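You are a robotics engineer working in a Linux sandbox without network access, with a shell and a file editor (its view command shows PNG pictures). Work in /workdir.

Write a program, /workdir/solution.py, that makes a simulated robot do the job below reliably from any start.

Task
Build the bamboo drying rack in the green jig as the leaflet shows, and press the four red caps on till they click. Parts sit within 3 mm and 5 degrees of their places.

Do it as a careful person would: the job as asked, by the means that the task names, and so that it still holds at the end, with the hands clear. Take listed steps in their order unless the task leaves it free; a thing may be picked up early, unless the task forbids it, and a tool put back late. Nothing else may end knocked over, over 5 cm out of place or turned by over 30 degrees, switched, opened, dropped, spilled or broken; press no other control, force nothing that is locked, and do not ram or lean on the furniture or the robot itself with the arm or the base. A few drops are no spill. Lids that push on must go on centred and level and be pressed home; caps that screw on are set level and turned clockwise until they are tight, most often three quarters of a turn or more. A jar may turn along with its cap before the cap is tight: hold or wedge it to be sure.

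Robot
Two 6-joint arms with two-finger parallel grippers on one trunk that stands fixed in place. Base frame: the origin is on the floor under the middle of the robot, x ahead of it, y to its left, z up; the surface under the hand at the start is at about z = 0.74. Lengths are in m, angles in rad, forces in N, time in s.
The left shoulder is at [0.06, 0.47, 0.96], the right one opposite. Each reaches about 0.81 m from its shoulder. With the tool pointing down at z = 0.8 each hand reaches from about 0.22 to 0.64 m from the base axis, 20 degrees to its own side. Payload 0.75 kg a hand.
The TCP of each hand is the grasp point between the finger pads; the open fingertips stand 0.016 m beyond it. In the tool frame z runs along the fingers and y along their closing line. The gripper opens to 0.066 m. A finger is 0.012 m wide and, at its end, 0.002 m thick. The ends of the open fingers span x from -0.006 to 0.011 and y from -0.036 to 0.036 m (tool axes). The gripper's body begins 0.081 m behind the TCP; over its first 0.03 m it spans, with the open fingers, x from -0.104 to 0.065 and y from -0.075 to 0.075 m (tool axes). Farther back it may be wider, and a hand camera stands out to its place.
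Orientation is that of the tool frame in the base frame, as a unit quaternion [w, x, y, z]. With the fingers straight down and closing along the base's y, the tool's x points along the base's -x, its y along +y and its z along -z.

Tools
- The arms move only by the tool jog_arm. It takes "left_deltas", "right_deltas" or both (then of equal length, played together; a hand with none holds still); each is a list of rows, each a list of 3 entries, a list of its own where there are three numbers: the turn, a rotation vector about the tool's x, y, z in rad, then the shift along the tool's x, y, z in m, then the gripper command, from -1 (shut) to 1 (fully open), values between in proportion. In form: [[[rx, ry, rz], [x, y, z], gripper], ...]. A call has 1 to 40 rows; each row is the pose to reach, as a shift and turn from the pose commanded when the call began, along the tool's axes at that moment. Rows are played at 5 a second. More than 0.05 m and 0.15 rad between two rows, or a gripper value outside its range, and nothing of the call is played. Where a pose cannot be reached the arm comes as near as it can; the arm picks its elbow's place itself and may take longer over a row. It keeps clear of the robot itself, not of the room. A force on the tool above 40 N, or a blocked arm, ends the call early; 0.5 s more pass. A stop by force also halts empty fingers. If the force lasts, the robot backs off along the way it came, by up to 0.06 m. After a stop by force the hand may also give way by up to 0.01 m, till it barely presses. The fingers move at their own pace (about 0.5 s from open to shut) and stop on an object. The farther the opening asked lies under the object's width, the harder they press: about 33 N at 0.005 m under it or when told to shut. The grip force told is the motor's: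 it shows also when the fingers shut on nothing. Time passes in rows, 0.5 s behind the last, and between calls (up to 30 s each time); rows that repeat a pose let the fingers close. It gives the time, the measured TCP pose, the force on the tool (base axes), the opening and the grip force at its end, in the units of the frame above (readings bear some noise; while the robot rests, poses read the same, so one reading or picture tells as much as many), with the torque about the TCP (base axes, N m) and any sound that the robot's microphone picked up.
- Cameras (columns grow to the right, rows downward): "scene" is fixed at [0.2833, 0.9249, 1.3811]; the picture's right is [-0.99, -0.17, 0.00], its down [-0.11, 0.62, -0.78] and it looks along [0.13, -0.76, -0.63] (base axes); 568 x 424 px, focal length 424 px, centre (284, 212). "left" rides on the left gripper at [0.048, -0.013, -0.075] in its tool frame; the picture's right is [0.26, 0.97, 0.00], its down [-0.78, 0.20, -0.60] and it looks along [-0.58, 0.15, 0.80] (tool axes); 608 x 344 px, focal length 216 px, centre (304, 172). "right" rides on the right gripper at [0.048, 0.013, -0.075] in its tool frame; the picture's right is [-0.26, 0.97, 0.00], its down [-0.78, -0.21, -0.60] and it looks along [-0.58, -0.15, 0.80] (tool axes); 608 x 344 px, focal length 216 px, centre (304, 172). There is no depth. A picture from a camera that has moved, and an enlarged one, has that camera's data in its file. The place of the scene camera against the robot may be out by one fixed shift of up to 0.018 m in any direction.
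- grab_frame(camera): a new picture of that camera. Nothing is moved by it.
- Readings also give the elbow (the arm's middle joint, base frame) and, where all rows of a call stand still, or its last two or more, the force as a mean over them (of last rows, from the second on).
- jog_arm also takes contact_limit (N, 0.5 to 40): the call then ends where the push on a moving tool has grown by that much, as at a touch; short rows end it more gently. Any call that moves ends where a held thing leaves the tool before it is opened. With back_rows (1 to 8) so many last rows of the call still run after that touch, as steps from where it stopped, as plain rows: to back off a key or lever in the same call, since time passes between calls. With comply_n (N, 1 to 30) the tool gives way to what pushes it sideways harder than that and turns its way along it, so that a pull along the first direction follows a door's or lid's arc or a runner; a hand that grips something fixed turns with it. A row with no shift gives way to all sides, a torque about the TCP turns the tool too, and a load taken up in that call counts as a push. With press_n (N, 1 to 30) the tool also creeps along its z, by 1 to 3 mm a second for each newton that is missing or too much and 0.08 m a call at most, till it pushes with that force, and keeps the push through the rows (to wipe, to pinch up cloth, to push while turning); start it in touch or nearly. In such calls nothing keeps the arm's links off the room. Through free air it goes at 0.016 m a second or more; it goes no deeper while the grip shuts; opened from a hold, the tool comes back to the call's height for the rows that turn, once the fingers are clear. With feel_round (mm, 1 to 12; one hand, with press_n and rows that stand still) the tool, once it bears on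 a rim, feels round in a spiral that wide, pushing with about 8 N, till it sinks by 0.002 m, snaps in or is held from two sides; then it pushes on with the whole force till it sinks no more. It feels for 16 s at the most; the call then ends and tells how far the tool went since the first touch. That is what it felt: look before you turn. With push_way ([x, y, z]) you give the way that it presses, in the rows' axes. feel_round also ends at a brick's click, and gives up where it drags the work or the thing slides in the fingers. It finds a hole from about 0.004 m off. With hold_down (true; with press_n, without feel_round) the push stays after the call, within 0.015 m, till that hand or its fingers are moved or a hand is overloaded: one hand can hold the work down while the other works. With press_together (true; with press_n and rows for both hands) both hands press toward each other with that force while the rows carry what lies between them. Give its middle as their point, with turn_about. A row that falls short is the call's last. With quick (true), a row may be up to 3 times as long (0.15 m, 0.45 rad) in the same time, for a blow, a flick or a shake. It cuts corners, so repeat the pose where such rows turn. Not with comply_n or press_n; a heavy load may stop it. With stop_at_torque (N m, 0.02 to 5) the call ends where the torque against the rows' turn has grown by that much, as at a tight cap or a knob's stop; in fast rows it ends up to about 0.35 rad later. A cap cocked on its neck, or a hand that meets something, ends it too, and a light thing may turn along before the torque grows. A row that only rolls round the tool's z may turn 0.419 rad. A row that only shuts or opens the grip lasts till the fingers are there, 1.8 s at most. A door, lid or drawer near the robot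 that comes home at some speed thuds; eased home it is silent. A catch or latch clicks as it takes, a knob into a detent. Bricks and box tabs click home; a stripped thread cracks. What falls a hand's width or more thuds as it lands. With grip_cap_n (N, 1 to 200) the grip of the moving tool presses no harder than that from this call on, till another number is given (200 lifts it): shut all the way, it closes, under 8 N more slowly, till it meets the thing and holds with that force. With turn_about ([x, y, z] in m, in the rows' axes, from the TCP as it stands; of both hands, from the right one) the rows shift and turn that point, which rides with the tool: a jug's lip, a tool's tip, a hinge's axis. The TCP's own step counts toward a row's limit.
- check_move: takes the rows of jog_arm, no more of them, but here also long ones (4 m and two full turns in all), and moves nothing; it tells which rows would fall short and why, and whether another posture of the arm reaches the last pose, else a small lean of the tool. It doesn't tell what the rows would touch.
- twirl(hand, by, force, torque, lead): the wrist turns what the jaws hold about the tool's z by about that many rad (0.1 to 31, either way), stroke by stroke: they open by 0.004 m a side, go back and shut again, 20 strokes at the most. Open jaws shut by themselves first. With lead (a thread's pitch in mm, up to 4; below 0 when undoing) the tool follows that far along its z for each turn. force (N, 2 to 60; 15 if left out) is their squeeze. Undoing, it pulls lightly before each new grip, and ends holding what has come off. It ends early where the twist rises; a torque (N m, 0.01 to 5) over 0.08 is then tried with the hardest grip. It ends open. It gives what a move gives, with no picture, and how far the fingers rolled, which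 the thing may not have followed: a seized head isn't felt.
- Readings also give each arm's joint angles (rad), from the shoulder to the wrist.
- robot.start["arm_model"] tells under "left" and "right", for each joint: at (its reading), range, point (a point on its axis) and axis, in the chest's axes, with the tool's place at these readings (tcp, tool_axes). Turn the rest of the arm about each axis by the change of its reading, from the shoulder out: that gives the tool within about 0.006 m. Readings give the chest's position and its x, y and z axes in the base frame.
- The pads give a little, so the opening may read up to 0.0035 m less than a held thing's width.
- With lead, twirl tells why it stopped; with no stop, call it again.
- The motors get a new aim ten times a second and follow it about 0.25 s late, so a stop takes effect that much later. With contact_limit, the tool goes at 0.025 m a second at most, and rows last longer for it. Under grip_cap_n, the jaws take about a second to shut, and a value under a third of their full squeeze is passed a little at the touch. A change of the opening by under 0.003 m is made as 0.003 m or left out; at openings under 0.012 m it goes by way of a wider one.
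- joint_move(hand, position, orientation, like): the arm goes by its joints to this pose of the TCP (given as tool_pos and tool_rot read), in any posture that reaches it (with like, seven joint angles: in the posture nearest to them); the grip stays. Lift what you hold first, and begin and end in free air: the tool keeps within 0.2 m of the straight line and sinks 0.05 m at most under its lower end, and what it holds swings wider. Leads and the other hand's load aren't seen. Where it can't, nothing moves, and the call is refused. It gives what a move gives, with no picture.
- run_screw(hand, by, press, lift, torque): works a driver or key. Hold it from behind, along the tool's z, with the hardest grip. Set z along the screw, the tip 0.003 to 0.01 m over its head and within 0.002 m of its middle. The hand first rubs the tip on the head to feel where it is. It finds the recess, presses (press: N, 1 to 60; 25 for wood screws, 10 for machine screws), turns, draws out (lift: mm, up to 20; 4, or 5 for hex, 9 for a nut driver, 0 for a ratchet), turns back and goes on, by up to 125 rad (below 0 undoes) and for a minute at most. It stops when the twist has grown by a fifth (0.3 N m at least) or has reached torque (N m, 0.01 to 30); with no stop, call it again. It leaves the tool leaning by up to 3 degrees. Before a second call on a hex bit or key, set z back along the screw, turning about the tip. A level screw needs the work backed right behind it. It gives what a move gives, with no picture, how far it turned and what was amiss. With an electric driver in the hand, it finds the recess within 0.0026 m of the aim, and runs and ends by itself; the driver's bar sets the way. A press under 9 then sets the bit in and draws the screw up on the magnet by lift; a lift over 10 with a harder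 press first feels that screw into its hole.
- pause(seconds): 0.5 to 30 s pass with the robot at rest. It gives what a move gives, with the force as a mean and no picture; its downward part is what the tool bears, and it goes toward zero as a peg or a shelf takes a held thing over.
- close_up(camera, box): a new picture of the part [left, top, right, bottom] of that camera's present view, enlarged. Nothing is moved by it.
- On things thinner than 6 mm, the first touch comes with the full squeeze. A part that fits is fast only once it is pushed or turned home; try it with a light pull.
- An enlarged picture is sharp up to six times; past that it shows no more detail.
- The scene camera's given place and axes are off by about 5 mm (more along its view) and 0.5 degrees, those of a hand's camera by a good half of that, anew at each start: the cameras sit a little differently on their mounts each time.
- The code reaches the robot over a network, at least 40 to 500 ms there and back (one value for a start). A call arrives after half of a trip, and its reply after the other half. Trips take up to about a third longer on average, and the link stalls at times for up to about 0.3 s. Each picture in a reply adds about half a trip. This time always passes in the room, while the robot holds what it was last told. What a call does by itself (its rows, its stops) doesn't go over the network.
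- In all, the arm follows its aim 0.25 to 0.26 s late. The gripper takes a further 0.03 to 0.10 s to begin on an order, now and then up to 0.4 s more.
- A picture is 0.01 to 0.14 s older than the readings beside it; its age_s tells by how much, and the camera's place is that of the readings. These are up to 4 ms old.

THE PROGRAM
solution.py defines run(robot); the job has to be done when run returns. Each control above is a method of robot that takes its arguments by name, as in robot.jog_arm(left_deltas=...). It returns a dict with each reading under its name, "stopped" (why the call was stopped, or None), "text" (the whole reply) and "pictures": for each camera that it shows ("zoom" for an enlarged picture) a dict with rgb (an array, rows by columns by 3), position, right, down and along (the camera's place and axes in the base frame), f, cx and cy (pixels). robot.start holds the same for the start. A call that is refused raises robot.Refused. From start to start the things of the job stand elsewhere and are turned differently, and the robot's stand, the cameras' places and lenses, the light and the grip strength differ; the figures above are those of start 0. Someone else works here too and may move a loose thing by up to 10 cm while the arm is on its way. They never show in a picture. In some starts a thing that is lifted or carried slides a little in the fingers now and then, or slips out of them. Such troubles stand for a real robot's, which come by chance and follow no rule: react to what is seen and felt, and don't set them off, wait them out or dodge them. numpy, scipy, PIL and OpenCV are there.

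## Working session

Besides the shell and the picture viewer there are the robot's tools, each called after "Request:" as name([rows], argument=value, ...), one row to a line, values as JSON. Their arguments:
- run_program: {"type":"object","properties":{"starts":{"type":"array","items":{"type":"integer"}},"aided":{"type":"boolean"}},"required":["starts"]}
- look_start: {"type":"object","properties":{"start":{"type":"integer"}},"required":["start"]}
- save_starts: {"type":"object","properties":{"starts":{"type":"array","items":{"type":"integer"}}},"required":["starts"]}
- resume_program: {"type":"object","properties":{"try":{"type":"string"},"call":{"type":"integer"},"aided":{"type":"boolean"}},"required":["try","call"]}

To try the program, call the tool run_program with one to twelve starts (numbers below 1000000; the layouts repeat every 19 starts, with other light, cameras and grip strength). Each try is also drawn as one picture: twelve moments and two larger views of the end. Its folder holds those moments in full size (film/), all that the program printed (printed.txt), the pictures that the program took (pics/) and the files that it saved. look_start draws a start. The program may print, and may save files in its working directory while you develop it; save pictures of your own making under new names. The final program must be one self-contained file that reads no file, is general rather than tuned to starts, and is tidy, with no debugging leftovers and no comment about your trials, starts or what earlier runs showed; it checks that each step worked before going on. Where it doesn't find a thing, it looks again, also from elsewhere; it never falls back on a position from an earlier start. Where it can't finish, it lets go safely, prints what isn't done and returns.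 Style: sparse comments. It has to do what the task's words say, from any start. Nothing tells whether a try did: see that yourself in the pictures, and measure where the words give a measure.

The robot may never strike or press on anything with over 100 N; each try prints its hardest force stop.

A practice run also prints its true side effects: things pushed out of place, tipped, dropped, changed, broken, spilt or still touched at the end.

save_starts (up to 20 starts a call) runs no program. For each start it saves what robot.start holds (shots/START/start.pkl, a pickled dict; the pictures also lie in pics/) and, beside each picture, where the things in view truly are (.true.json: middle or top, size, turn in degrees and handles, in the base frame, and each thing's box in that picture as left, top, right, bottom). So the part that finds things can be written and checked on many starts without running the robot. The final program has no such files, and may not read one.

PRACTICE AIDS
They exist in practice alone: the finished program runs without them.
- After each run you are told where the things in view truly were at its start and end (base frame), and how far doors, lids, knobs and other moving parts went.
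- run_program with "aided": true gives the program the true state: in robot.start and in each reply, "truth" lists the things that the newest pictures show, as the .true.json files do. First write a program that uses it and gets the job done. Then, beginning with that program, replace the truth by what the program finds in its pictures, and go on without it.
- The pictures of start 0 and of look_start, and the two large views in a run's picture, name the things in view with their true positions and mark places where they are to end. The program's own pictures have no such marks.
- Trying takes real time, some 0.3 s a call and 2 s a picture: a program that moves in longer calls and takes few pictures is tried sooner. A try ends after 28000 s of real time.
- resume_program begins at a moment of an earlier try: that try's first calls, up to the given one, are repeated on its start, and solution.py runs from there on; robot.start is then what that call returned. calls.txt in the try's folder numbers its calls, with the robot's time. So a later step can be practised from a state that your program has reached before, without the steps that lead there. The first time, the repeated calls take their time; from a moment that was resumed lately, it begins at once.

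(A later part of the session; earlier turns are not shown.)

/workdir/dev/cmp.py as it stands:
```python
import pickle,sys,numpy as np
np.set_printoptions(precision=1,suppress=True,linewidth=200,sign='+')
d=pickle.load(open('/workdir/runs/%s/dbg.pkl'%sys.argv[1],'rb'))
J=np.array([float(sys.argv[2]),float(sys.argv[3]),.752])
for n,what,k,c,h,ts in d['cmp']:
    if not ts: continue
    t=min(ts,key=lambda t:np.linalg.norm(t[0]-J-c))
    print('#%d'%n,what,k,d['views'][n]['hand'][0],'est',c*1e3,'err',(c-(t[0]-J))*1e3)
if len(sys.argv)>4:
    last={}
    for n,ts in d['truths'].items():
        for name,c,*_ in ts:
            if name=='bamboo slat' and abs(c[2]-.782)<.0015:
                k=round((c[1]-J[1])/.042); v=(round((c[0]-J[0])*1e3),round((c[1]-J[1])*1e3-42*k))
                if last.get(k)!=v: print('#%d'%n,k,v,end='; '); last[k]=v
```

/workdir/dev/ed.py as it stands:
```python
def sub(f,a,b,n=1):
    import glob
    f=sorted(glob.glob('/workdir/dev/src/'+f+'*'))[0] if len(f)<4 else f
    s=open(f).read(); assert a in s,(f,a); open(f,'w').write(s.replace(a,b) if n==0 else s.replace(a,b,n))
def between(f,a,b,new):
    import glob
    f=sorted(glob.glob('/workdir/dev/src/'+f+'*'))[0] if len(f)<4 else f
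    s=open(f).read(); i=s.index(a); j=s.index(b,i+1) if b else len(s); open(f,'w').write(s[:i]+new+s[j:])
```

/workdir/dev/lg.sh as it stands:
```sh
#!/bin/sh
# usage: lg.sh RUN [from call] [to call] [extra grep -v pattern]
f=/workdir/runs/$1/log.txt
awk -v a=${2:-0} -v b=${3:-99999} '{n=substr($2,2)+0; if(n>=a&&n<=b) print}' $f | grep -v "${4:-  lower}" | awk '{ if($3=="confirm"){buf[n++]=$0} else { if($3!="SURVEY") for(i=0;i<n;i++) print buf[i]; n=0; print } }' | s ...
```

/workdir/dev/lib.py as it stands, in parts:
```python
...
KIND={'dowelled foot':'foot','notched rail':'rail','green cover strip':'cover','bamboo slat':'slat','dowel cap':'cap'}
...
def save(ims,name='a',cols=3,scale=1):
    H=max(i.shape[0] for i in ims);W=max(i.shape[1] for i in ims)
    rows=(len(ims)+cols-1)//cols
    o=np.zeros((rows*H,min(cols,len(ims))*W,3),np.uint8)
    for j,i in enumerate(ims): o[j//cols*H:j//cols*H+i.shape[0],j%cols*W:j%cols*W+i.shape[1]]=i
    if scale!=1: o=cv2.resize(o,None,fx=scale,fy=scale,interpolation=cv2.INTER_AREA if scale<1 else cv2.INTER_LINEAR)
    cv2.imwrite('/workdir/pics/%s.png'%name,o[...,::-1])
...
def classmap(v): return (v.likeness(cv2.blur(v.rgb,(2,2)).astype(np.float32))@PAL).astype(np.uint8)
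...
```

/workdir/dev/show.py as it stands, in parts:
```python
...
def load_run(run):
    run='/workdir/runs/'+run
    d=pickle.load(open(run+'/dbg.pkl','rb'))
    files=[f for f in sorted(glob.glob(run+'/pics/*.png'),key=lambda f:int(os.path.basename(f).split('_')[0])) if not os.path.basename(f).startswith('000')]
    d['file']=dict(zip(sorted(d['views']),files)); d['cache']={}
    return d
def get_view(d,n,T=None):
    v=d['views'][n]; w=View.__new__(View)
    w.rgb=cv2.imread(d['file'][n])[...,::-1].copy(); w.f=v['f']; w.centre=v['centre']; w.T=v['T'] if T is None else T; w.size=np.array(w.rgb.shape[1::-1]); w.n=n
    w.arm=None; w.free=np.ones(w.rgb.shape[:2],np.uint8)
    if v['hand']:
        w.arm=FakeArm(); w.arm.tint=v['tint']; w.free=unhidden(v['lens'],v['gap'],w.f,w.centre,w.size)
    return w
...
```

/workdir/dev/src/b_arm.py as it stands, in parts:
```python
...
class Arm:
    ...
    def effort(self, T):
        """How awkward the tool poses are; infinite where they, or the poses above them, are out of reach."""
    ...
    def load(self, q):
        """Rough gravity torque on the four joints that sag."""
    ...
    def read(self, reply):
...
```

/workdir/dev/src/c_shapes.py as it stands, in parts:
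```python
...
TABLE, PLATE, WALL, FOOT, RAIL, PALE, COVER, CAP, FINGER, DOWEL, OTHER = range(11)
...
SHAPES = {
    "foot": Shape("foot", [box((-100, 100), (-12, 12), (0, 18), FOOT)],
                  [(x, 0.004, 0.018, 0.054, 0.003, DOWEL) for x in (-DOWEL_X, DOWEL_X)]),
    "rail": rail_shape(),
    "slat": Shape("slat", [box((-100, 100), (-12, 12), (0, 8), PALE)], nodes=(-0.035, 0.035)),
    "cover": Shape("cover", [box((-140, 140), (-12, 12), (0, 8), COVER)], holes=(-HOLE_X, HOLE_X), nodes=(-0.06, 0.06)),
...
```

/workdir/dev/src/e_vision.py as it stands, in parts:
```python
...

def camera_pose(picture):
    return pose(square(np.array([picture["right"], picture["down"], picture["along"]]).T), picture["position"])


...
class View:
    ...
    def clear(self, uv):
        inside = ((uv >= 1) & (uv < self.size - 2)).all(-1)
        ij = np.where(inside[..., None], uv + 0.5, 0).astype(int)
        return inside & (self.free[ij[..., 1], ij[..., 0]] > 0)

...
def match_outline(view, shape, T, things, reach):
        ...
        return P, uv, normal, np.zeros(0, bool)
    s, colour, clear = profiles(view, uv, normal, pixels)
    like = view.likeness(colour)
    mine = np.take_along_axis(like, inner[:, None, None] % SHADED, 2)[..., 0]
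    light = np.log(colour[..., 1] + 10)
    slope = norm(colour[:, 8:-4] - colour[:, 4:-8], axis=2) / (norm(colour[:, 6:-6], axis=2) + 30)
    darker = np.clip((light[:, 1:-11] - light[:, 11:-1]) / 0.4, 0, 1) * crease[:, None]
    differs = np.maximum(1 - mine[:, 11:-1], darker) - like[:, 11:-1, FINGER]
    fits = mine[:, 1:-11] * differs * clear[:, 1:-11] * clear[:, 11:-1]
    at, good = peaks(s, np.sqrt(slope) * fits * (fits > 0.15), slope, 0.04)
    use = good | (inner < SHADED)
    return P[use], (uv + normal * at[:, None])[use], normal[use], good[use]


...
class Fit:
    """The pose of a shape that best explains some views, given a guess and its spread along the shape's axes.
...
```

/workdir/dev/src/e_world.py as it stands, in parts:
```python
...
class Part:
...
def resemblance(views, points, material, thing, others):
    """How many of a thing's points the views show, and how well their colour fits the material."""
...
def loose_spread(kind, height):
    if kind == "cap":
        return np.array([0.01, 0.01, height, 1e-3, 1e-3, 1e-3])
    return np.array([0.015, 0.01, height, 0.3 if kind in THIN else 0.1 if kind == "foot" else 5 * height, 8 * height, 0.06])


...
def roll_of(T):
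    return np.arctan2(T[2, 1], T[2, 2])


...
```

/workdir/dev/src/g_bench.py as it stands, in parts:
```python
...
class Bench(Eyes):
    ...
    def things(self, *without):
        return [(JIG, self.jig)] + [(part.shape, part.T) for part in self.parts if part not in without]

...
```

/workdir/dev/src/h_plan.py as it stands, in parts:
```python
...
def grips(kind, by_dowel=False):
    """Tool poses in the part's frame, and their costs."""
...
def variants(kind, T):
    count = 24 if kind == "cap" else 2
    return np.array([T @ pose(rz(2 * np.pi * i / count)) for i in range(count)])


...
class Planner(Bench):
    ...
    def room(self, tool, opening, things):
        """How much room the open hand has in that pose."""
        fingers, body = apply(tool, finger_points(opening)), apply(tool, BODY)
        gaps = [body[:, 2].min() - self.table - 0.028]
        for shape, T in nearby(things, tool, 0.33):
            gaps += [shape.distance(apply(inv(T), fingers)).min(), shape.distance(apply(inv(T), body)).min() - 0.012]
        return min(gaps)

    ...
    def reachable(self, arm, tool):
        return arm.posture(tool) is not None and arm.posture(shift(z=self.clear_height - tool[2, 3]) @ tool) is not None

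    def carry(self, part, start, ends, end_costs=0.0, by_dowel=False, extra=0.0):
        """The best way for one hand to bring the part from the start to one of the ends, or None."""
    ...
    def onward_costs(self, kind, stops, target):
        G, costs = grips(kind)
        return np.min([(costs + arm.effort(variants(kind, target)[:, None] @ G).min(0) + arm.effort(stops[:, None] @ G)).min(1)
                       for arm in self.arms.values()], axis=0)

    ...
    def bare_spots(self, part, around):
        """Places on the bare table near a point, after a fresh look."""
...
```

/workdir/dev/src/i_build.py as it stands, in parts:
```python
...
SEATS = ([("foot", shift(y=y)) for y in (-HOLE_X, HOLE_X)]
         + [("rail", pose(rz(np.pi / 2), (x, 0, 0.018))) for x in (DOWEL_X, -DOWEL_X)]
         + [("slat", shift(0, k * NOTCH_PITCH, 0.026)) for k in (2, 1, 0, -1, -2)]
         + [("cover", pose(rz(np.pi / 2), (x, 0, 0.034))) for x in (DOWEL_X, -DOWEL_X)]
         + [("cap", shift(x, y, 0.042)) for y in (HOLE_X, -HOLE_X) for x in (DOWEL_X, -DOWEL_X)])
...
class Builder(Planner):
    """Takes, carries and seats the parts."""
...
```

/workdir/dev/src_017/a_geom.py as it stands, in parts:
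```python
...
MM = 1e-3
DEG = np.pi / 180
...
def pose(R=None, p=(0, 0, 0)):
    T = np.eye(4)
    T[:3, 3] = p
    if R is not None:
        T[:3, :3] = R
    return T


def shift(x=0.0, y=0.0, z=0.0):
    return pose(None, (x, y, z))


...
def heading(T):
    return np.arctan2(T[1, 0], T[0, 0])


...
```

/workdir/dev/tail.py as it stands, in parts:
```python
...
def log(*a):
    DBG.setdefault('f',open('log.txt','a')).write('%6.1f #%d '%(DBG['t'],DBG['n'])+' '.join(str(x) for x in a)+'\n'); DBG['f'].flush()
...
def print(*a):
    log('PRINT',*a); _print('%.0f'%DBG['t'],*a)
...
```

Request:
run_program(starts=[0,2,3,4,6], aided=true)

```text
start 0: the program ran to its end; ended at 1759 s after 1302 calls; force stops 0; side effects: none; picture: runs/020_start0/film.png
truly, at the start (base frame, m): dowelled foot middle [0.515, 0.218, 0.767], turned 1.0 degrees; notched rail middle [0.383, 0.369, 0.748], turned -5.0 degrees; green cover strip middle [0.389, 0.441, 0.744], turned 4.0 degrees; dowelled foot middle [0.513, -0.012, 0.767], turned 2.0 degrees; notched rail middle [0.581, 0.332, 0.748], turned -97.0 degrees; green cover strip middle [0.388, 0.553, 0.756], turned -5.0 degrees; bamboo slat middle [0.373, -0.027, 0.756], turned 3.0 degrees; bamboo slat middle [0.378, -0.089, 0.756], turned -2.0 degrees; bamboo slat middle [0.359, -0.16, 0.756], turned 3.0 degrees; bamboo slat middle [0.367, -0.209, 0.756], turned 1.0 degrees; bamboo slat middle [0.355, -0.275, 0.756], turned -5.0 degrees; dowel cap middle [0.587, 0.136, 0.749], turned 10.0 degrees; dowel cap middle [0.504, -0.227, 0.749], turned -56.0 degrees; dowel cap middle [0.589, -0.096, 0.749], turned -69.0 degrees; dowel cap middle [0.606, -0.239, 0.749], turned -107.0 degrees; red cracker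 pack middle [0.31, -0.375, 0.75], turned -2.0 degrees
truly, at the end (base frame, m): dowelled foot middle [0.36, 0.043, 0.779], turned 90.0 degrees; notched rail middle [0.435, 0.165, 0.778], turned -90.0 degrees; green cover strip middle [0.435, 0.165, 0.79], turned -90.0 degrees; dowelled foot middle [0.359, 0.288, 0.779], turned -90.0 degrees; notched rail middle [0.285, 0.166, 0.778], turned -90.0 degrees; green cover strip middle [0.284, 0.166, 0.79], turned -90.0 degrees; bamboo slat middle [0.36, 0.25, 0.782], turned 0.0 degrees; bamboo slat middle [0.359, 0.207, 0.782], turned 0.0 degrees; bamboo slat middle [0.358, 0.165, 0.782], turned 0.0 degrees; bamboo slat middle [0.36, 0.124, 0.782], turned 0.0 degrees; bamboo slat middle [0.359, 0.081, 0.782], turned 0.0 degrees; dowel cap middle [0.434, 0.288, 0.803], turned -6.0 degrees; dowel cap middle [0.285, 0.044, 0.803], turned -73.0 degrees; dowel cap middle [0.284, 0.288, 0.803], turned 9.0 degrees; dowel cap middle [0.435, 0.043, 0.803], turned -77.0 degrees; yellow cracker pack middle [0.31, -0.465, 0.75], turned 2.0 degrees
128 Trouble: a foot has been moved.
252 Trouble: a pose is out of reach.
1268 Trouble: a cover did not go in.
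cpu 92

start 2: the program ran to its end; ended at 777 s after 503 calls; force stops 0; side effects: none; picture: runs/020_start2/film.png
truly, at the start (base frame, m): dowelled foot middle [0.599, 0.233, 0.767], turned 171.0 degrees; notched rail middle [0.468, 0.417, 0.748], turned -5.0 degrees; green cover strip middle [0.435, 0.537, 0.756], turned 0.0 degrees; dowelled foot middle [0.682, -0.181, 0.767], turned 3.0 degrees; notched rail middle [0.409, 0.479, 0.748], turned -4.0 degrees; green cover strip middle [0.436, 0.579, 0.756], turned -1.0 degrees; bamboo slat middle [0.422, 0.023, 0.756], turned -4.0 degrees; bamboo slat middle [0.416, -0.039, 0.756], turned 1.0 degrees; bamboo slat middle [0.385, -0.092, 0.756], turned 2.0 degrees; bamboo slat middle [0.424, -0.154, 0.756], turned 6.0 degrees; bamboo slat middle [0.424, -0.212, 0.756], turned -4.0 degrees; dowel cap middle [0.62, 0.076, 0.749], turned -52.0 degrees; dowel cap middle [0.452, -0.287, 0.749], turned 157.0 degrees; dowel cap middle [0.559, -0.191, 0.749], turned -11.0 degrees; dowel cap middle [0.574, 0.101, 0.749], turned 41.0 degrees; red cracker pack middle [0.36, -0.325, 0.75], turned -2.0 degrees
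truly, at the end (base frame, m): dowelled foot middle [0.409, 0.094, 0.779], turned -90.0 degrees; notched rail middle [0.468, 0.417, 0.748], turned -5.0 degrees; green cover strip middle [0.435, 0.537, 0.756], turned 0.0 degrees; dowelled foot middle [0.682, -0.181, 0.767], turned 3.0 degrees; notched rail middle [0.409, 0.479, 0.748], turned -4.0 degrees; green cover strip middle [0.436, 0.579, 0.756], turned -1.0 degrees; bamboo slat middle [0.422, 0.023, 0.756], turned -4.0 degrees; bamboo slat middle [0.416, -0.039, 0.756], turned 1.0 degrees; bamboo slat middle [0.385, -0.092, 0.756], turned 2.0 degrees; bamboo slat middle [0.424, -0.154, 0.756], turned 6.0 degrees; bamboo slat middle [0.424, -0.212, 0.756], turned -4.0 degrees; dowel cap middle [0.62, 0.076, 0.749], turned -52.0 degrees; dowel cap middle [0.452, -0.287, 0.749], turned 157.0 degrees; dowel cap middle [0.559, -0.191, 0.749], turned -11.0 degrees; dowel cap middle [0.574, 0.101, 0.749], turned 41.0 degrees; yellow cracker pack middle [0.36, -0.415, 0.75], turned 2.0 degrees
206 Trouble: a foot is out of reach.
257 Trouble: a foot is out of reach.
309 Trouble: a foot is out of reach.
361 Trouble: a foot is out of reach.
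413 Trouble: a foot is out of reach.
464 Trouble: a foot is out of reach.
516 Trouble: a foot is out of reach.
567 Trouble: a foot is out of reach.
619 Trouble: a foot is out of reach.
670 Trouble: a foot is out of reach.
722 Trouble: a foot is out of reach.
774 Trouble: a foot is out of reach.
774 Stopped: a foot could not be seated. Not done: foot, rail, rail, slat, slat, slat, slat, slat, cover, cover, cap, cap, cap, cap.
cpu 93

start 3: the program ran to its end; ended at 1779 s after 1232 calls; force stops 0; side effects: none; picture: runs/020_start3/film.png
truly, at the start (base frame, m): dowelled foot middle [0.596, 0.17, 0.767], turned 180.0 degrees; notched rail middle [0.474, 0.316, 0.748], turned -7.0 degrees; green cover strip middle [0.436, 0.432, 0.756], turned 4.0 degrees; dowelled foot middle [0.61, -0.051, 0.767], turned 34.0 degrees; notched rail middle [0.405, 0.377, 0.748], turned 1.0 degrees; green cover strip middle [0.404, 0.532, 0.744], turned 0.0 degrees; bamboo slat middle [0.397, -0.097, 0.756], turned 2.0 degrees; bamboo slat middle [0.405, -0.146, 0.756], turned 0.0 degrees; bamboo slat middle [0.429, -0.201, 0.756], turned -5.0 degrees; bamboo slat middle [0.392, -0.266, 0.756], turned -1.0 degrees; bamboo slat middle [0.405, -0.308, 0.756], turned 0.0 degrees; dowel cap middle [0.533, -0.328, 0.749], turned -180.0 degrees; dowel cap middle [0.327, -0.367, 0.749], turned -70.0 degrees; dowel cap middle [0.571, -0.195, 0.749], turned 135.0 degrees; dowel cap middle [0.427, -0.351, 0.749], turned 98.0 degrees; red cracker pack middle [0.36, -0.425, 0.75], turned -2.0 degrees
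truly, at the end (base frame, m): dowelled foot middle [0.41, -0.007, 0.779], turned -90.0 degrees; notched rail middle [0.484, 0.115, 0.778], turned -90.0 degrees; green cover strip middle [0.484, 0.115, 0.79], turned -90.0 degrees; dowelled foot middle [0.409, 0.238, 0.779], turned 90.0 degrees; notched rail middle [0.335, 0.116, 0.778], turned -90.0 degrees; green cover strip middle [0.335, 0.116, 0.79], turned -90.0 degrees; bamboo slat middle [0.408, 0.2, 0.782], turned 0.0 degrees; bamboo slat middle [0.405, 0.158, 0.782], turned 0.0 degrees; bamboo slat middle [0.409, 0.116, 0.782], turned 0.0 degrees; bamboo slat middle [0.411, 0.074, 0.782], turned 0.0 degrees; bamboo slat middle [0.409, 0.032, 0.782], turned 0.0 degrees; dowel cap middle [0.485, -0.007, 0.803], turned 152.0 degrees; dowel cap middle [0.335, -0.007, 0.803], turned -70.0 degrees; dowel cap middle [0.484, 0.237, 0.803], turned 149.0 degrees; dowel cap middle [0.334, 0.238, 0.803], turned 130.0 degrees; yellow cracker pack middle [0.36, -0.515, 0.75], turned 2.0 degrees
truly, parts that move: noodle cracker box inner wall turns from 90 (shut) to 0 (open) degrees: -0 at the start, -0 to -0 on the way, -0 at the end; noodle cracker box wall top turns from 90 (shut) to 0 (open) degrees: -0 at the start, -0 to -0 on the way, -0 at the end; noodle cracker box front wall turns from 90 (shut) to 0 (open) degrees: -0 at the start, -0 to -0 on the way, -0 at the end
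1013 Trouble: a slat is not where it was expected.
1163 Trouble: a cover did not go in.
1416 Trouble: the fingers did not get round a cap.
cpu 85

start 4: the program ran to its end; ended at 827 s after 402 calls; force stops 0; side effects: none; picture: runs/020_start4/film.png
truly, at the start (base frame, m): dowelled foot middle [0.622, 0.372, 0.767], turned -3.0 degrees; notched rail middle [0.477, 0.518, 0.748], turned 7.0 degrees; green cover strip middle [0.469, 0.644, 0.756], turned 0.0 degrees; dowelled foot middle [0.602, 0.133, 0.767], turned 6.0 degrees; notched rail middle [0.447, 0.585, 0.748], turned -1.0 degrees; green cover strip middle [0.435, 0.693, 0.756], turned 0.0 degrees; bamboo slat middle [0.397, 0.1, 0.756], turned -1.0 degrees; bamboo slat middle [0.38, 0.057, 0.756], turned 0.0 degrees; bamboo slat middle [0.421, 0.005, 0.756], turned -5.0 degrees; bamboo slat middle [0.387, -0.063, 0.756], turned -2.0 degrees; bamboo slat middle [0.397, -0.124, 0.756], turned 2.0 degrees; dowel cap middle [0.533, 0.082, 0.749], turned -139.0 degrees; dowel cap middle [0.583, -0.139, 0.749], turned -25.0 degrees; dowel cap middle [0.561, 0.295, 0.749], turned -66.0 degrees; dowel cap middle [0.602, -0.017, 0.749], turned 176.0 degrees; red cracker pack middle [0.36, -0.225, 0.75], turned -2.0 degrees
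truly, at the end (base frame, m): dowelled foot middle [0.622, 0.372, 0.767], turned -3.0 degrees; notched rail middle [0.477, 0.518, 0.748], turned 7.0 degrees; green cover strip middle [0.469, 0.644, 0.756], turned 0.0 degrees; dowelled foot middle [0.602, 0.133, 0.767], turned 6.0 degrees; notched rail middle [0.447, 0.585, 0.748], turned -1.0 degrees; green cover strip middle [0.435, 0.693, 0.756], turned 0.0 degrees; bamboo slat middle [0.397, 0.1, 0.756], turned -1.0 degrees; bamboo slat middle [0.38, 0.057, 0.756], turned 0.0 degrees; bamboo slat middle [0.421, 0.005, 0.756], turned -5.0 degrees; bamboo slat middle [0.387, -0.063, 0.756], turned -2.0 degrees; bamboo slat middle [0.397, -0.124, 0.756], turned 2.0 degrees; dowel cap middle [0.533, 0.082, 0.749], turned -139.0 degrees; dowel cap middle [0.583, -0.139, 0.749], turned -25.0 degrees; dowel cap middle [0.561, 0.295, 0.749], turned -66.0 degrees; dowel cap middle [0.602, -0.017, 0.749], turned 176.0 degrees; noodle cracker box right front ear middle [0.324, -0.466, 0.741], turned to -0.0 degrees (shut 90.0, open 0.0)
truly, parts that move: noodle cracker box right front ear turns from 90 (shut) to 0 (open) degrees: -0 at the start, -0 to -0 on the way, -0 at the end
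150 Trouble: a foot has been moved.
211 Trouble: a foot has been moved.
272 Trouble: a foot has been moved.
334 Trouble: a foot has been moved.
394 Trouble: a foot has been moved.
455 Trouble: a foot has been moved.
516 Trouble: a foot has been moved.
577 Trouble: a foot has been moved.
638 Trouble: a foot has been moved.
699 Trouble: a foot has been moved.
760 Trouble: a foot has been moved.
820 Trouble: a foot has been moved.
820 Stopped: a foot could not be seated. Not done: foot, foot, rail, rail, slat, slat, slat, slat, slat, cover, cover, cap, cap, cap, cap.
cpu 91

start 6: the program ran to its end; ended at 2032 s after 1345 calls; force stops 0; side effects: none; picture: runs/020_start6/film.png
truly, at the start (base frame, m): dowelled foot middle [0.51, 0.135, 0.767], turned 10.0 degrees; notched rail middle [0.394, 0.365, 0.748], turned 0.0 degrees; green cover strip middle [0.415, 0.469, 0.756], turned 1.0 degrees; dowelled foot middle [0.601, 0.265, 0.767], turned 165.0 degrees; notched rail middle [0.383, 0.417, 0.748], turned 1.0 degrees; green cover strip middle [0.419, 0.538, 0.756], turned 11.0 degrees; bamboo slat middle [0.399, -0.028, 0.754], turned -3.0 degrees; bamboo slat middle [0.36, -0.077, 0.756], turned -2.0 degrees; bamboo slat middle [0.469, -0.154, 0.752], turned 3.0 degrees; bamboo slat middle [0.359, -0.216, 0.756], turned -1.0 degrees; bamboo slat middle [0.438, -0.287, 0.752], turned -4.0 degrees; dowel cap middle [0.619, -0.077, 0.749], turned 89.0 degrees; dowel cap middle [0.492, -0.225, 0.749], turned -139.0 degrees; dowel cap middle [0.61, 0.075, 0.749], turned -43.0 degrees; dowel cap middle [0.627, -0.026, 0.749], turned 143.0 degrees; red cracker pack middle [0.31, -0.375, 0.75], turned -2.0 degrees
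truly, at the end (base frame, m): dowelled foot middle [0.359, 0.044, 0.779], turned 90.0 degrees; notched rail middle [0.284, 0.166, 0.778], turned -90.0 degrees; green cover strip middle [0.285, 0.166, 0.79], turned -90.0 degrees; dowelled foot middle [0.36, 0.287, 0.779], turned -90.0 degrees; notched rail middle [0.434, 0.166, 0.778], turned -90.0 degrees; green cover strip middle [0.434, 0.166, 0.79], turned -90.0 degrees; bamboo slat middle [0.36, 0.25, 0.782], turned 0.0 degrees; bamboo slat middle [0.359, 0.209, 0.782], turned 0.0 degrees; bamboo slat middle [0.36, 0.167, 0.782], turned 0.0 degrees; bamboo slat middle [0.359, 0.125, 0.782], turned 0.0 degrees; bamboo slat middle [0.358, 0.082, 0.782], turned 0.0 degrees; dowel cap middle [0.619, -0.077, 0.749], turned 89.0 degrees; dowel cap middle [0.492, -0.225, 0.749], turned -139.0 degrees; dowel cap middle [0.435, 0.287, 0.803], turned 2.0 degrees; dowel cap middle [0.627, -0.026, 0.749], turned 143.0 degrees; yellow cracker pack middle [0.31, -0.465, 0.75], turned 2.0 degrees
259 Trouble: a foot has been moved.
311 Trouble: a foot has been moved.
406 Trouble: a foot is not where it was expected.
1446 Trouble: a cap is out of reach.
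1499 Trouble: a cap is out of reach.
1551 Trouble: a cap is out of reach.
1604 Trouble: a cap is out of reach.
1658 Trouble: a cap is out of reach.
1710 Trouble: a cap is out of reach.
1763 Trouble: a cap is out of reach.
1816 Trouble: a cap is out of reach.
1870 Trouble: a cap is out of reach.
1922 Trouble: a cap is out of reach.
1974 Trouble: a cap is out of reach.
2027 Trouble: a cap is out of reach.
2027 Stopped: a cap could not be seated. Not done: cap, cap, cap.
cpu 144
```

```bash
cd /workdir && for r in 020_start4 020_start6 020_start0; do dev/lg.sh $r 0 250 "  lower" | grep -B3 "has been moved" | head -8; done; grep -h pregrasp runs/02*/log.txt runs/018*/log.txt | awk '{print $(NF-4),$(NF-2),$NF}' | sort -n | awk '$1+$3<1.2' | tr '\n' ';'
```

```text
#79 confirm foot fit 67 [624.3 367.2 739.2] yaw 86.7 roll -0.1 pitch 0.1 share 0.77 shown 0.95 colour 0.71
#79 WAY direct foot [624.3 367.2 739.2] yaw 86.7 roll -0.1 pitch 0.1 left cost 1.3 lean 5 at [1. -0. 19.5] open 0.044 -> [410.9 188.2 751. ] yaw 179.8 roll 0.0 pitch 0.0
#81 pregrasp fit 70 [-1. 0. 1.2] mm [-0.4 0.1 0.1] deg share 0.48 shown 0.70 colour 0.25
#81 PRINT Trouble: a foot has been moved.
--
#108 confirm foot fit 95 [624.3 367.2 739.2] yaw 86.7 roll -0.1 pitch 0.1 share 0.73 shown 0.95 colour 0.71
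#108 WAY direct foot [624.3 367.2 739.2] yaw 86.7 roll -0.1 pitch 0.1 left cost 1.3 lean 5 at [1. -0. 19.5] open 0.044 -> [410.9 188.2 751. ] yaw 179.8 roll 0.0 pitch 0.0
#110 pregrasp fit 98 [-0.8 0.2 1.2] mm [-0.2 0.1 0.1] deg share 0.39 shown 0.70 colour 0.23
#159 confirm foot fit 98 [604.9 260.5 740.7] yaw 74.5 roll 5.0 pitch -0.7 share 0.58 shown 0.93 colour 0.74
#159 WAY direct foot [604.9 260.5 740.7] yaw 74.5 roll 5.0 pitch -0.7 left cost 2.5 lean 5 at [22. -0. 19.5] open 0.044 -> [363.8 283.5 751.9] yaw 179.6 roll 0.0 pitch 0.
#161 pregrasp fit 99 [0.5 1.1 0.5] mm [-1. 0. -0.3] deg share 0.30 shown 0.80 colour 0.14
#161 PRINT Trouble: a foot has been moved.
--
#188 confirm foot fit 119 [603.1 259.8 740.3] yaw 76.2 roll 1.1 pitch 1.5 share 0.52 shown 0.93 colour 0.65
#188 WAY direct foot [603.1 259.8 740.3] yaw 76.2 roll 1.1 pitch 1.5 left cost 1.8 lean 5 at [1. -0. 19.5] open 0.044 -> [363.8 283.5 751.9] yaw 179.6 roll 0.0 pitch 0.0
#190 pregrasp fit 122 [-0.1 -1.1 -0.2] mm [0. -0.1 -1.1] deg share 0.38 shown 0.70 colour 0.22
#79 confirm foot fit 67 [520.7 212.3 738.8] yaw -89.3 roll 1.8 pitch -0.0 share 0.54 shown 1.00 colour 0.56
#79 WAY direct foot [520.7 212.3 738.8] yaw -89.3 roll 1.8 pitch -0.0 left cost 0.1 lean 0 at [0. 0. 19.] open 0.044 -> [362.1 38.8 751. ] yaw -0.7 roll 0.0 pitch 0.0
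#81 pregrasp fit 70 [-0. -0.2 0. ] mm [0.1 -0. 0.2] deg share 0.37 shown 0.70 colour 0.41
#81 PRINT Trouble: a foot has been moved.
0.00 1.00 0.00;0.30 0.80 0.14;0.37 0.70 0.41;0.38 0.70 0.22;0.39 0.70 0.23;0.40 0.70 0.25;0.43 0.70 0.23;0.43 0.70 0.24;0.43 0.70 0.25;0.45 0.70 0.23;0.45 0.70 0.23;0.46 0.70 0.24;0.47 0.70 0.39;0.48 0.70 0.25;0.48 0.70 0.46;0.48 0.70 0.54;0.49 0.70 0.26;0.50 0.70 0.26;0.50 0.70 0.26;0.57 0.72 0.47;0.60 0.65 0.46;0.62 0.70 0.36;0.94 0.72 0.18;
```

```bash
cd /workdir && python dev/show.py 020_start4 67 70 && cp pics/a.png pics/b.png && python dev/show.py 020_start6 98 99 && python -c "
import cv2,numpy as np
a=cv2.imread('pics/b.png');b=cv2.imread('pics/a.png');cv2.imwrite('pics/a.png',np.vstack([a,b]))"
```

```text
(no output)
```

View /workdir/pics/a.png

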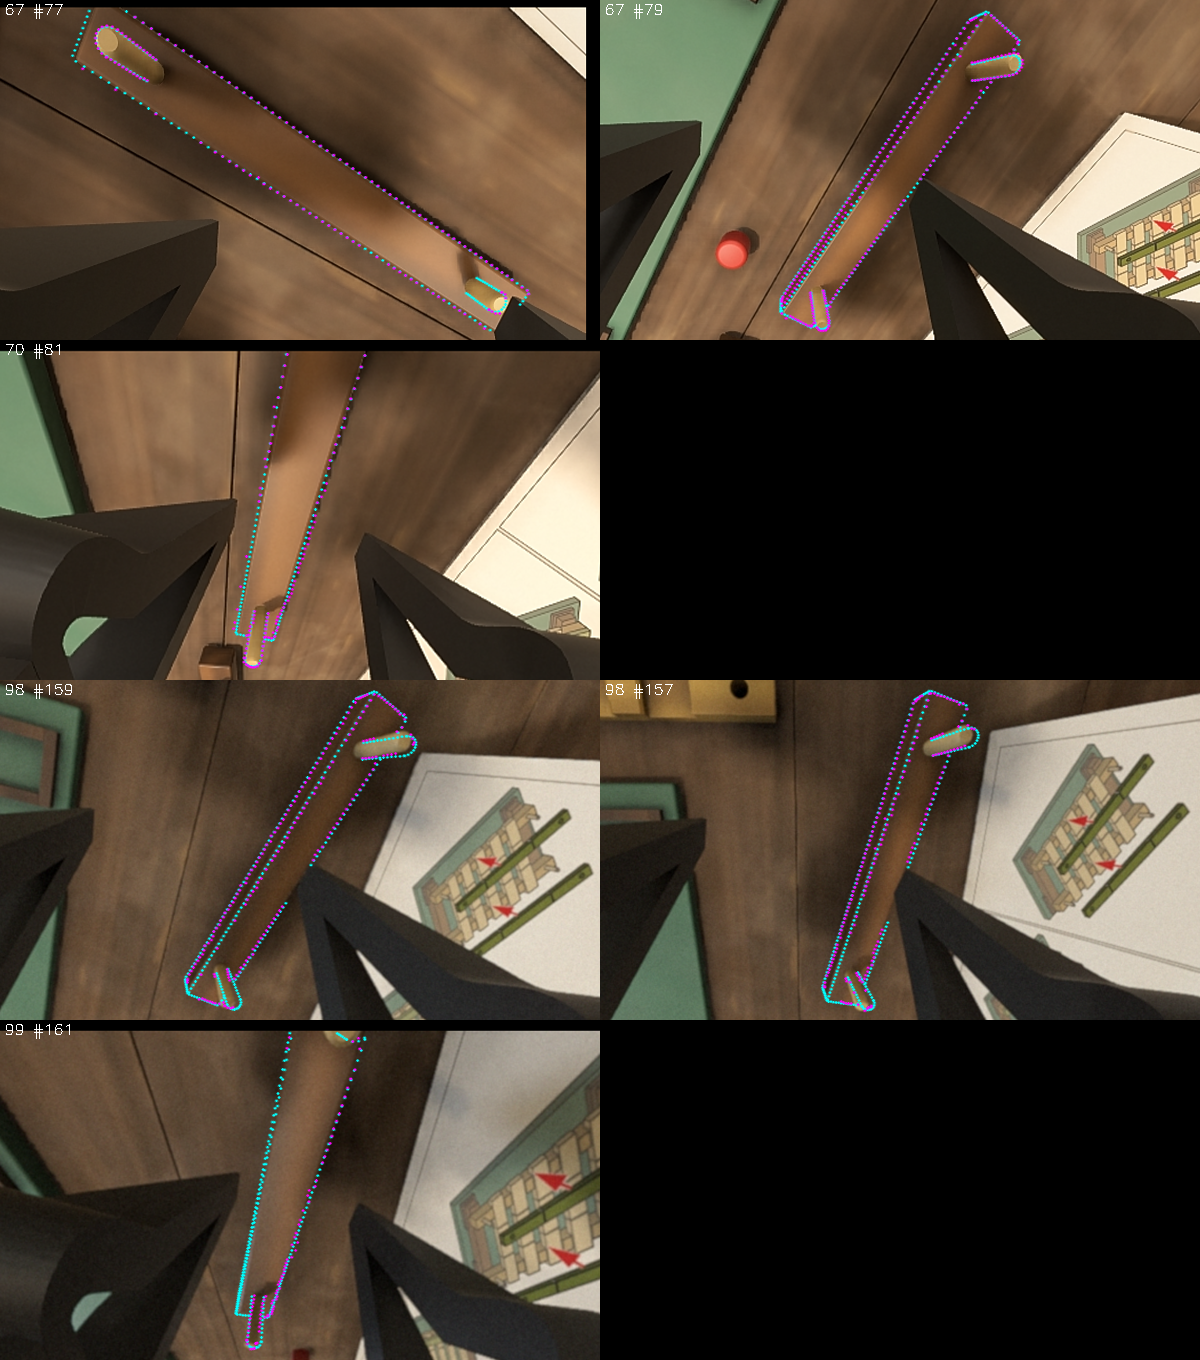

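```bash
cd /workdir && cat > /tmp/e.py <<'E'
exec(open('dev/ed.py').read())
sub('e_v','''    fits = mine[:, 1:-11] * differs * clear[:, 1:-11] * clear[:, 11:-1]
''','''    brown = like[:, 1:-11, [TABLE, FOOT, DOWEL]].sum(2) * np.isin(inner, (FOOT, DOWEL))[:, None]
    plain = 0.4 * np.minimum(brown, 1) * np.clip(slope / PLAIN - 1, 0, 1)
    fits = np.maximum(mine[:, 1:-11] * differs, plain) * clear[:, 1:-11] * clear[:, 11:-1]
''')
sub('e_v','def camera_pose','PLAIN = 0.03\n\n\ndef camera_pose')
E
python /tmp/e.py; cat > /tmp/f.py <<'E'
exec(open('/workdir/dev/show.py').read().split("if __name__")[0])
np.set_printoptions(precision=1,suppress=True,linewidth=200)
sh=SHAPES['foot']
for run,ids in (('020_start4',(67,70)),('020_start6',(98,99,119,122)),('020_start0',(67,70))):
    d=load_run(run)
    for i in ids:
        f=d['fits'][i]; vs=[get_view(d,n,T) for n,T,_,_ in f['views']]; out=[]
        for PLAIN in (9,0.04,0.025,0.015):
            F=Fit(sh,f['T'],vs,loose_spread('foot',4*MM),[],(9,5,2.5,1.5),slack=.35*MM)
            fp=max(Fit(sh,f['T']@shift(y=s),vs,loose_spread('foot',4*MM),[],(9,5,2.5,1.5),slack=.35*MM).share for s in (-.06,-.04,.04))
            out.append('%.2f/%.2f z%.1f r%.1f'%(F.share,fp,F.T[2,3]*1e3,roll_of(F.T)/DEG))
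        print(run,i,' | '.join(out),'pegs %.2f'%resemblance(vs,sh.pegs,DOWEL,(sh,F.T),[])[1])
E
python /tmp/f.py
```

```text
020_start4 67 0.77/0.20 z739.2 r-0.1 | 0.90/0.39 z739.0 r-0.1 | 0.90/0.38 z739.0 r-0.1 | 0.90/0.43 z739.0 r-0.1 pegs 0.99
020_start4 70 0.49/0.10 z739.8 r-1.0 | 0.77/0.66 z740.7 r-3.2 | 0.77/0.59 z741.0 r-3.2 | 0.76/0.65 z741.3 r-3.3 pegs 0.99
020_start6 98 0.53/0.02 z739.8 r0.6 | 0.81/0.19 z739.8 r-1.4 | 0.82/0.31 z739.8 r-1.5 | 0.83/0.50 z739.8 r-1.6 pegs 0.82
020_start6 99 0.43/0.03 z743.8 r-0.1 | 0.49/0.19 z740.3 r2.1 | 0.42/0.31 z740.1 r2.1 | 0.43/0.47 z740.1 r2.1 pegs 0.91
020_start6 119 0.50/0.03 z740.3 r2.2 | 0.61/0.16 z740.5 r-0.4 | 0.65/0.30 z740.5 r-0.4 | 0.66/0.50 z740.4 r-0.5 pegs 0.89
020_start6 122 0.49/0.03 z740.5 r2.5 | 0.67/0.29 z738.1 r1.7 | 0.69/0.50 z737.5 r1.7 | 0.64/0.55 z737.4 r0.4 pegs 0.93
020_start0 67 0.55/0.06 z738.8 r1.8 | 0.73/0.26 z738.4 r1.6 | 0.74/0.31 z738.4 r1.6 | 0.74/0.40 z738.4 r1.5 pegs 0.99
020_start0 70 0.54/0.03 z739.1 r-1.3 | 0.79/0.46 z733.7 r1.5 | 0.79/0.47 z733.6 r1.4 | 0.80/0.64 z733.7 r1.4 pegs 0.99
```

```bash
cd /workdir && dev/lg.sh 020_start6 900 1040 "  lower" | grep -A6 "WAY\|SURVEY" | tail -22; python - <<'E'
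exec(open('/workdir/dev/show.py').read().split("if __name__")[0])
d=load_run('020_start6')
import re
n0=[int(re.search(r'#(\d+)',l)[1]) for l in open('runs/020_start6/log.txt') if 'cap is out of reach' in l][0]
ns=[n for n in d['views'] if n<=n0][-4:]; print(ns)
ims=[]
for n in ns[:2]:
    v=get_view(d,n); ims+=[v.rgb,classmap(v)]
save(ims,cols=2)
E
```

```text
#915 WAY direct cap [612.9 68.8 740.4] yaw 0.0 roll 0.0 pitch 0.0 left cost 3.2 lean 35 at [-4.1 4.1 21.5] open 0.044 -> [438.7 284.2 793.9] yaw 44.6 roll 0.0 pitch 0.0
#917 pregrasp fit 399 [0.5 -0.2 0.1] mm [0.1 -0. -0. ] deg share 0.99 shown 1.00 colour 0.96
#927 picked cap gap 18.2
#930 in_hand fit 400 [1.4 0.5 0.8] mm [-0.2 -0. 0. ] deg share 0.97 n 34
#930 slid fit 401 [3.1 0.7 -0. ] mm [-0.4 -1.5 0. ] deg share 1.00 n 34
#932 in_hand fit 402 [1.4 0.5 0.7] mm [-0.1 0. 0. ] deg share 0.97 n 34
#932 slid fit 403 [2.8 0.7 0. ] mm [-0.1 -0.8 0. ] deg share 0.97 n 33
--
#992 SURVEY {'foot': 0, 'rail': 0, 'slat': 0, 'cover': 0, 'cap': 3}
#996 confirm cap fit 414 [630.6 -30.2 738.7] yaw 0.0 roll 0.0 pitch -0.0 share 1.00 shown 1.00 colour 0.96
#1004 PRINT Trouble: a cap is out of reach.
#1026 SURVEY {'foot': 0, 'rail': 0, 'slat': 0, 'cover': 0, 'cap': 3}
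#1030 confirm cap fit 419 [630.6 -30.1 738.7] yaw 0.0 roll 0.0 pitch -0.0 share 1.00 shown 1.00 colour 0.97
#1038 PRINT Trouble: a cap is out of reach.
[964, 966, 968, 970]
```

View /workdir/pics/a.png

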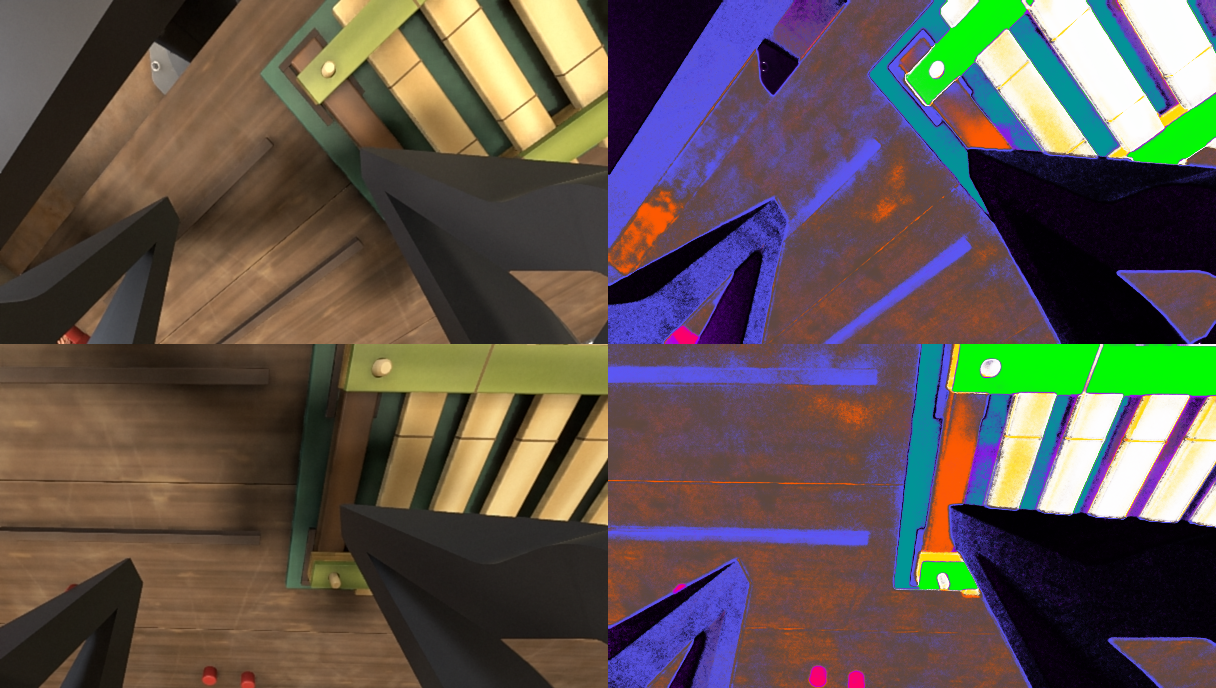

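```bash
cd /workdir && cat > dev/fake.py <<'E'
exec(open('/workdir/dev/show.py').read().split("if __name__")[0])
np.set_printoptions(precision=1,suppress=True,linewidth=200)
class FakeRobot:
    def __init__(s,n): s.start=pickle.load(open('/workdir/shots/%d/start.pkl'%(n%19),'rb'))
def fake(n,jig,nplaced):
    b=Builder(FakeRobot(n)); b.jig=jig; b.table=jig[2,3]-.012
    for k,s in SEATS[:nplaced]:
        p=Part(k,jig@s); p.seat=s; b.parts.append(p)
    return b
def where(T): return '%s yaw %.1f roll %.1f pitch %.1f'%(T[:3,3]*1e3,heading(T)/DEG,roll_of(T)/DEG,np.arcsin(T[2,0])/DEG)
E
grep adjust runs/020_start6/log.txt | tail -1; cat > /tmp/r.py <<'E'
exec(open('/workdir/dev/fake.py').read())
d=load_run('020_start6'); b=fake(6,pose(None,(.364,.162,.752)),12)
cap=Part('cap',shift(.6306,-.0302,.7387)); b.parts.append(cap)
vs=iter([get_view(d,n) for n in (964,966)]); b.look_down=lambda *a:next(vs)
st=np.array(b.bare_spots(cap,np.array([.364,0]))); print(len(st))
target=b.target(*SEATS[12]); on=b.onward_costs('cap',st,target); print(np.isfinite(on).sum(),np.sort(on)[:5]); print(st[np.argsort(on)[:5],:3,3]*1e3)
for T in st[np.argsort(on)[:3]]:
    print(bool(b.carry(cap,cap.T,variants('cap',T))), bool(b.carry(cap,T,variants('cap',target))))
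print(bool(b.carry(cap,cap.T,variants('cap',target))))
G,c=grips('cap'); 
for a in b.arms.values(): print(a.hand,a.effort(cap.T@G).min(),a.effort(target@G).min())
e=b.arms['left'].effort(target@G)+c
for g in np.argsort(e)[:6]: print(e[g],b.room(target@G[g],.03,b.things(cap))*1e3,b.reachable(b.arms['left'],target@G[g]))
E
python /tmp/r.py
```

```text
  88.7 #53 adjust 24 cost 79 [363.  161.5 751.9] yaw -0.4 roll 0.0 pitch 0.0
161
146 [0.2 0.2 0.2 0.2 0.3]
[[334. -20. 740.]
 [344. -20. 740.]
 [334. -30. 740.]
 [354. -20. 740.]
 [344. -30. 740.]]
False True
False True
False True
False
left inf 4.904208440863502e-06
right inf inf
4.904208440863502e-06 5.0000000000000115 True
2.6681196080892646e-05 5.0000000000000115 True
0.0007590832864864333 5.0000000000000115 True
0.0013254952600566543 5.0000000000000115 True
0.006589771483419536 5.086850271860573 True
0.009206031127171645 5.0000000000000115 True
```

```bash
cd /workdir && cat > /tmp/r.py <<'E'
exec(open('/workdir/dev/lib.py').read())
import json
for s in range(19):
    ts={}
    for f in glob.glob('/workdir/shots/%d/pics/*.true.json'%s):
        t=json.load(open(f)); t=t if isinstance(t,list) else t.get('things',t)
        for x in t:
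            if x['name'] in KIND: ts[tuple(x['centre'])]=x
    out=[]
    for c,x in ts.items():
        r=min(np.hypot(c[0]-.06,c[1]-y) for y in (.47,-.47))
        if r>.665: out.append('%s(%.2f,%.2f) r%.3f'%(KIND[x['name']],c[0],c[1],r)+(' yaw%d'%x['yaw'] if KIND[x['name']]!='cap' else ''))
    print(s,len(ts),*out)
E
python /tmp/r.py
```

```text
0 15
1 15 foot(0.59,-0.06) r0.671 yaw-33
2 15 foot(0.68,-0.18) r0.686 yaw3 cap(0.62,0.08) r0.685
3 15 foot(0.61,-0.05) r0.691 yaw34
4 15 cap(0.60,-0.02) r0.706
5 15 cap(0.65,-0.11) r0.686 cap(0.66,0.11) r0.698
6 15 cap(0.62,-0.08) r0.683 cap(0.61,0.07) r0.677 cap(0.63,-0.03) r0.720
7 15 foot(0.71,-0.28) r0.681 yaw-4 cap(0.67,-0.10) r0.716
8 14 foot(0.58,0.00) r0.697 yaw28
9 15 foot(0.62,-0.10) r0.671 yaw18
10 15
11 15 cap(0.63,-0.12) r0.665
12 15 cap(0.60,-0.03) r0.695
13 15 cap(0.56,-0.01) r0.682
14 15 foot(0.60,-0.07) r0.671 yaw-1 cap(0.74,-0.27) r0.715 cap(0.55,0.02) r0.665
15 15 foot(0.61,0.04) r0.699 yaw-5 cap(0.71,0.14) r0.724
16 15 cap(0.62,-0.03) r0.715
17 14 cap(0.60,-0.03) r0.692
18 15 foot(0.68,0.23) r0.666 yaw-9 foot(0.61,-0.06) r0.688 yaw-4 cap(0.65,0.09) r0.705 cap(0.72,-0.19) r0.714
```

```bash
cd /workdir && python dev/cmp.py 020_start3 .41 .115 s | tail -1 | sed 's/#[0-9]* [-02]\+ ([^)]*); //g'; dev/lg.sh 020_start3 280 900 "  lower\|pregrasp\|  slid\|confirm\|anchor\|picked\|WAY" | grep -v "in_hand" | tail -52
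```

```text
#510 1 (-1, 1); #587 1 (-2, 2); #626 1 (-2, 1); #634 1 (-3, 2); #670 -1 (2, 1); #774 1 (-5, 2); #774 -1 (0, 1); #779 -1 (1, 1); #781 -1 (0, 1); #802 1 (-5, 1); #810 1 (-4, 1); #810 -1 (1, 0); #883 1 (-5, 1); #978 -1 (1, 1); #1035 1 (-5, 2); #1038 1 (-5, 1); #1039 1 (-5, 2); #1042 1 (-5, 1); #1174 -1 (0, 1); #1179 -1 (1, 1); #1181 -1 (0, 0); #1182 -1 (1, 1); #358 PECK rail 0 left 1.4
#358 seated rail [-0.7 -0.9 1.7] yaw -0.0 roll -0.3 pitch -0.3 lag 6.8
#365 VERIFY rail False [1.6 -0.5 0.3] yaw 179.5 roll -0.1 pitch 0.1
#365 VERIFY rail True [1.5 -0.6 0.2] yaw 179.5 roll -0.0 pitch 0.0
#436 PECK slat 0 left 1.5
#436 seated slat [-0.5 -1.2 1.5] yaw 0.2 roll -0.3 pitch 0.3 lag 10.5
#443 VERIFY slat False [-0.1 0. -0. ] yaw -0.8 roll -0.0 pitch -0.1
#443 VERIFY slat True [-0.1 0. 0. ] yaw -0.8 roll 0.0 pitch -0.0
#510 PECK slat 0 left 1.1
#510 seated slat [-1.1 -0.5 1.1] yaw -0.2 roll 0.2 pitch -0.1 lag 4.6
#517 VERIFY slat False [-0.7 -0.1 -0. ] yaw -1.0 roll 0.0 pitch -0.1
#517 VERIFY slat True [-0.7 -0. -0. ] yaw -1.0 roll 0.0 pitch -0.0
#584 PECK slat 0 left 0.8
#584 seated slat [-1.9 -0.7 0.8] yaw 0.0 roll -0.0 pitch -0.3 lag 4.3
#591 VERIFY slat False [-1.5 0.6 0.2] yaw -0.1 roll 0.3 pitch -0.0
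#591 VERIFY slat False [-1.5 0.5 0.1] yaw -0.2 roll 0.0 pitch -0.0
#595 VERIFY slat False [-1.6 0.7 -0.5] yaw -0.1 roll -3.7 pitch -0.0
#595 VERIFY slat False [-1.5 0.6 0. ] yaw -0.2 roll 0.0 pitch -0.0
#631 PECK slat 0 left 0.9
#631 seated slat [0.2 -0.6 0.9] yaw -0.1 roll -0.1 pitch -0.0 lag 8.2
#638 VERIFY slat False [-0.5 0. 0.3] yaw -0.5 roll 0.3 pitch 0.1
#638 VERIFY slat True [-0.4 0. 0.2] yaw -0.5 roll 0.0 pitch 0.0
#670 PECK slat 0 left -0.7
#670 seated slat [1.4 -0.7 -0.5] yaw 0.1 roll -0.0 pitch 0.3 lag -2.0
#676 VERIFY slat False [1.4 -0.8 0.1] yaw -0.0 roll 0.3 pitch 0.1
#676 VERIFY slat True [1.4 -0.8 0. ] yaw -0.0 roll 0.0 pitch 0.0
#695 SLID fit 282 [3.1 1.3 -0.2] mm [-0.6 -1.1 -0.4] deg share 0.88 n 84
#697 SLID fit 284 [-1. 1.2 0.7] mm [-0.7 0.8 -0.7] deg share 0.94 n 87
#709 PECK slat 0 left -0.2
#709 seated slat [0.8 0.4 0.1] yaw -0.2 roll 0.3 pitch 0.5 lag 5.7
#716 PRINT Trouble: a slat is not where it was expected.
#738 SURVEY {'foot': 0, 'rail': 0, 'slat': 1, 'cover': 2, 'cap': 4}
#743 VERIFY slat False [-0.2 0. -0.6] yaw -0.0 roll -0.5 pitch -0.1
#743 VERIFY slat True [-0.2 0. -0.1] yaw -0.0 roll -0.0 pitch -0.0
#773 PECK cover stirred left 12.9
#780 SLID fit 326 [11.5 -0.4 -2.5] mm [0.5 4.5 0.2] deg share 0.89 n 94
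#780 PECK cover stirred left 15.0
#786 PECK cover stirred left 19.9
#788 SLID fit 333 [4.9 -0.1 -2.7] mm [0.3 2.1 0.3] deg share 0.90 n 101
#792 SLID fit 336 [3.3 -0.2 -2. ] mm [0.1 2.3 0.1] deg share 0.93 n 82
#792 PECK cover stirred left 19.9
#801 SLID fit 341 [-2.8 -0.3 -5. ] mm [-0. 5.7 -0.1] deg share 0.98 n 86
#801 PECK cover stirred left 13.5
#811 SLID fit 346 [3.4 -0.4 -2.3] mm [0.5 3.1 -0.3] deg share 0.99 n 78
#811 PECK cover stirred left 19.1
#811 PRINT Trouble: a cover did not go in.
#846 SURVEY {'foot': 0, 'rail': 0, 'slat': 0, 'cover': 2, 'cap': 4}
#877 PECK cover stirred left 10.1
#881 PECK cover 0 left 0.6
#881 seated cover [-0.9 -0.9 0.8] yaw -0.1 roll -0.3 pitch -0.5 lag 2.4
#887 VERIFY cover False [0.3 0.4 -0.3] yaw -179.9 roll 0.4 pitch 0.0
#887 VERIFY cover True [0.3 0.3 -0.1] yaw -179.9 roll 0.0 pitch -0.0
```

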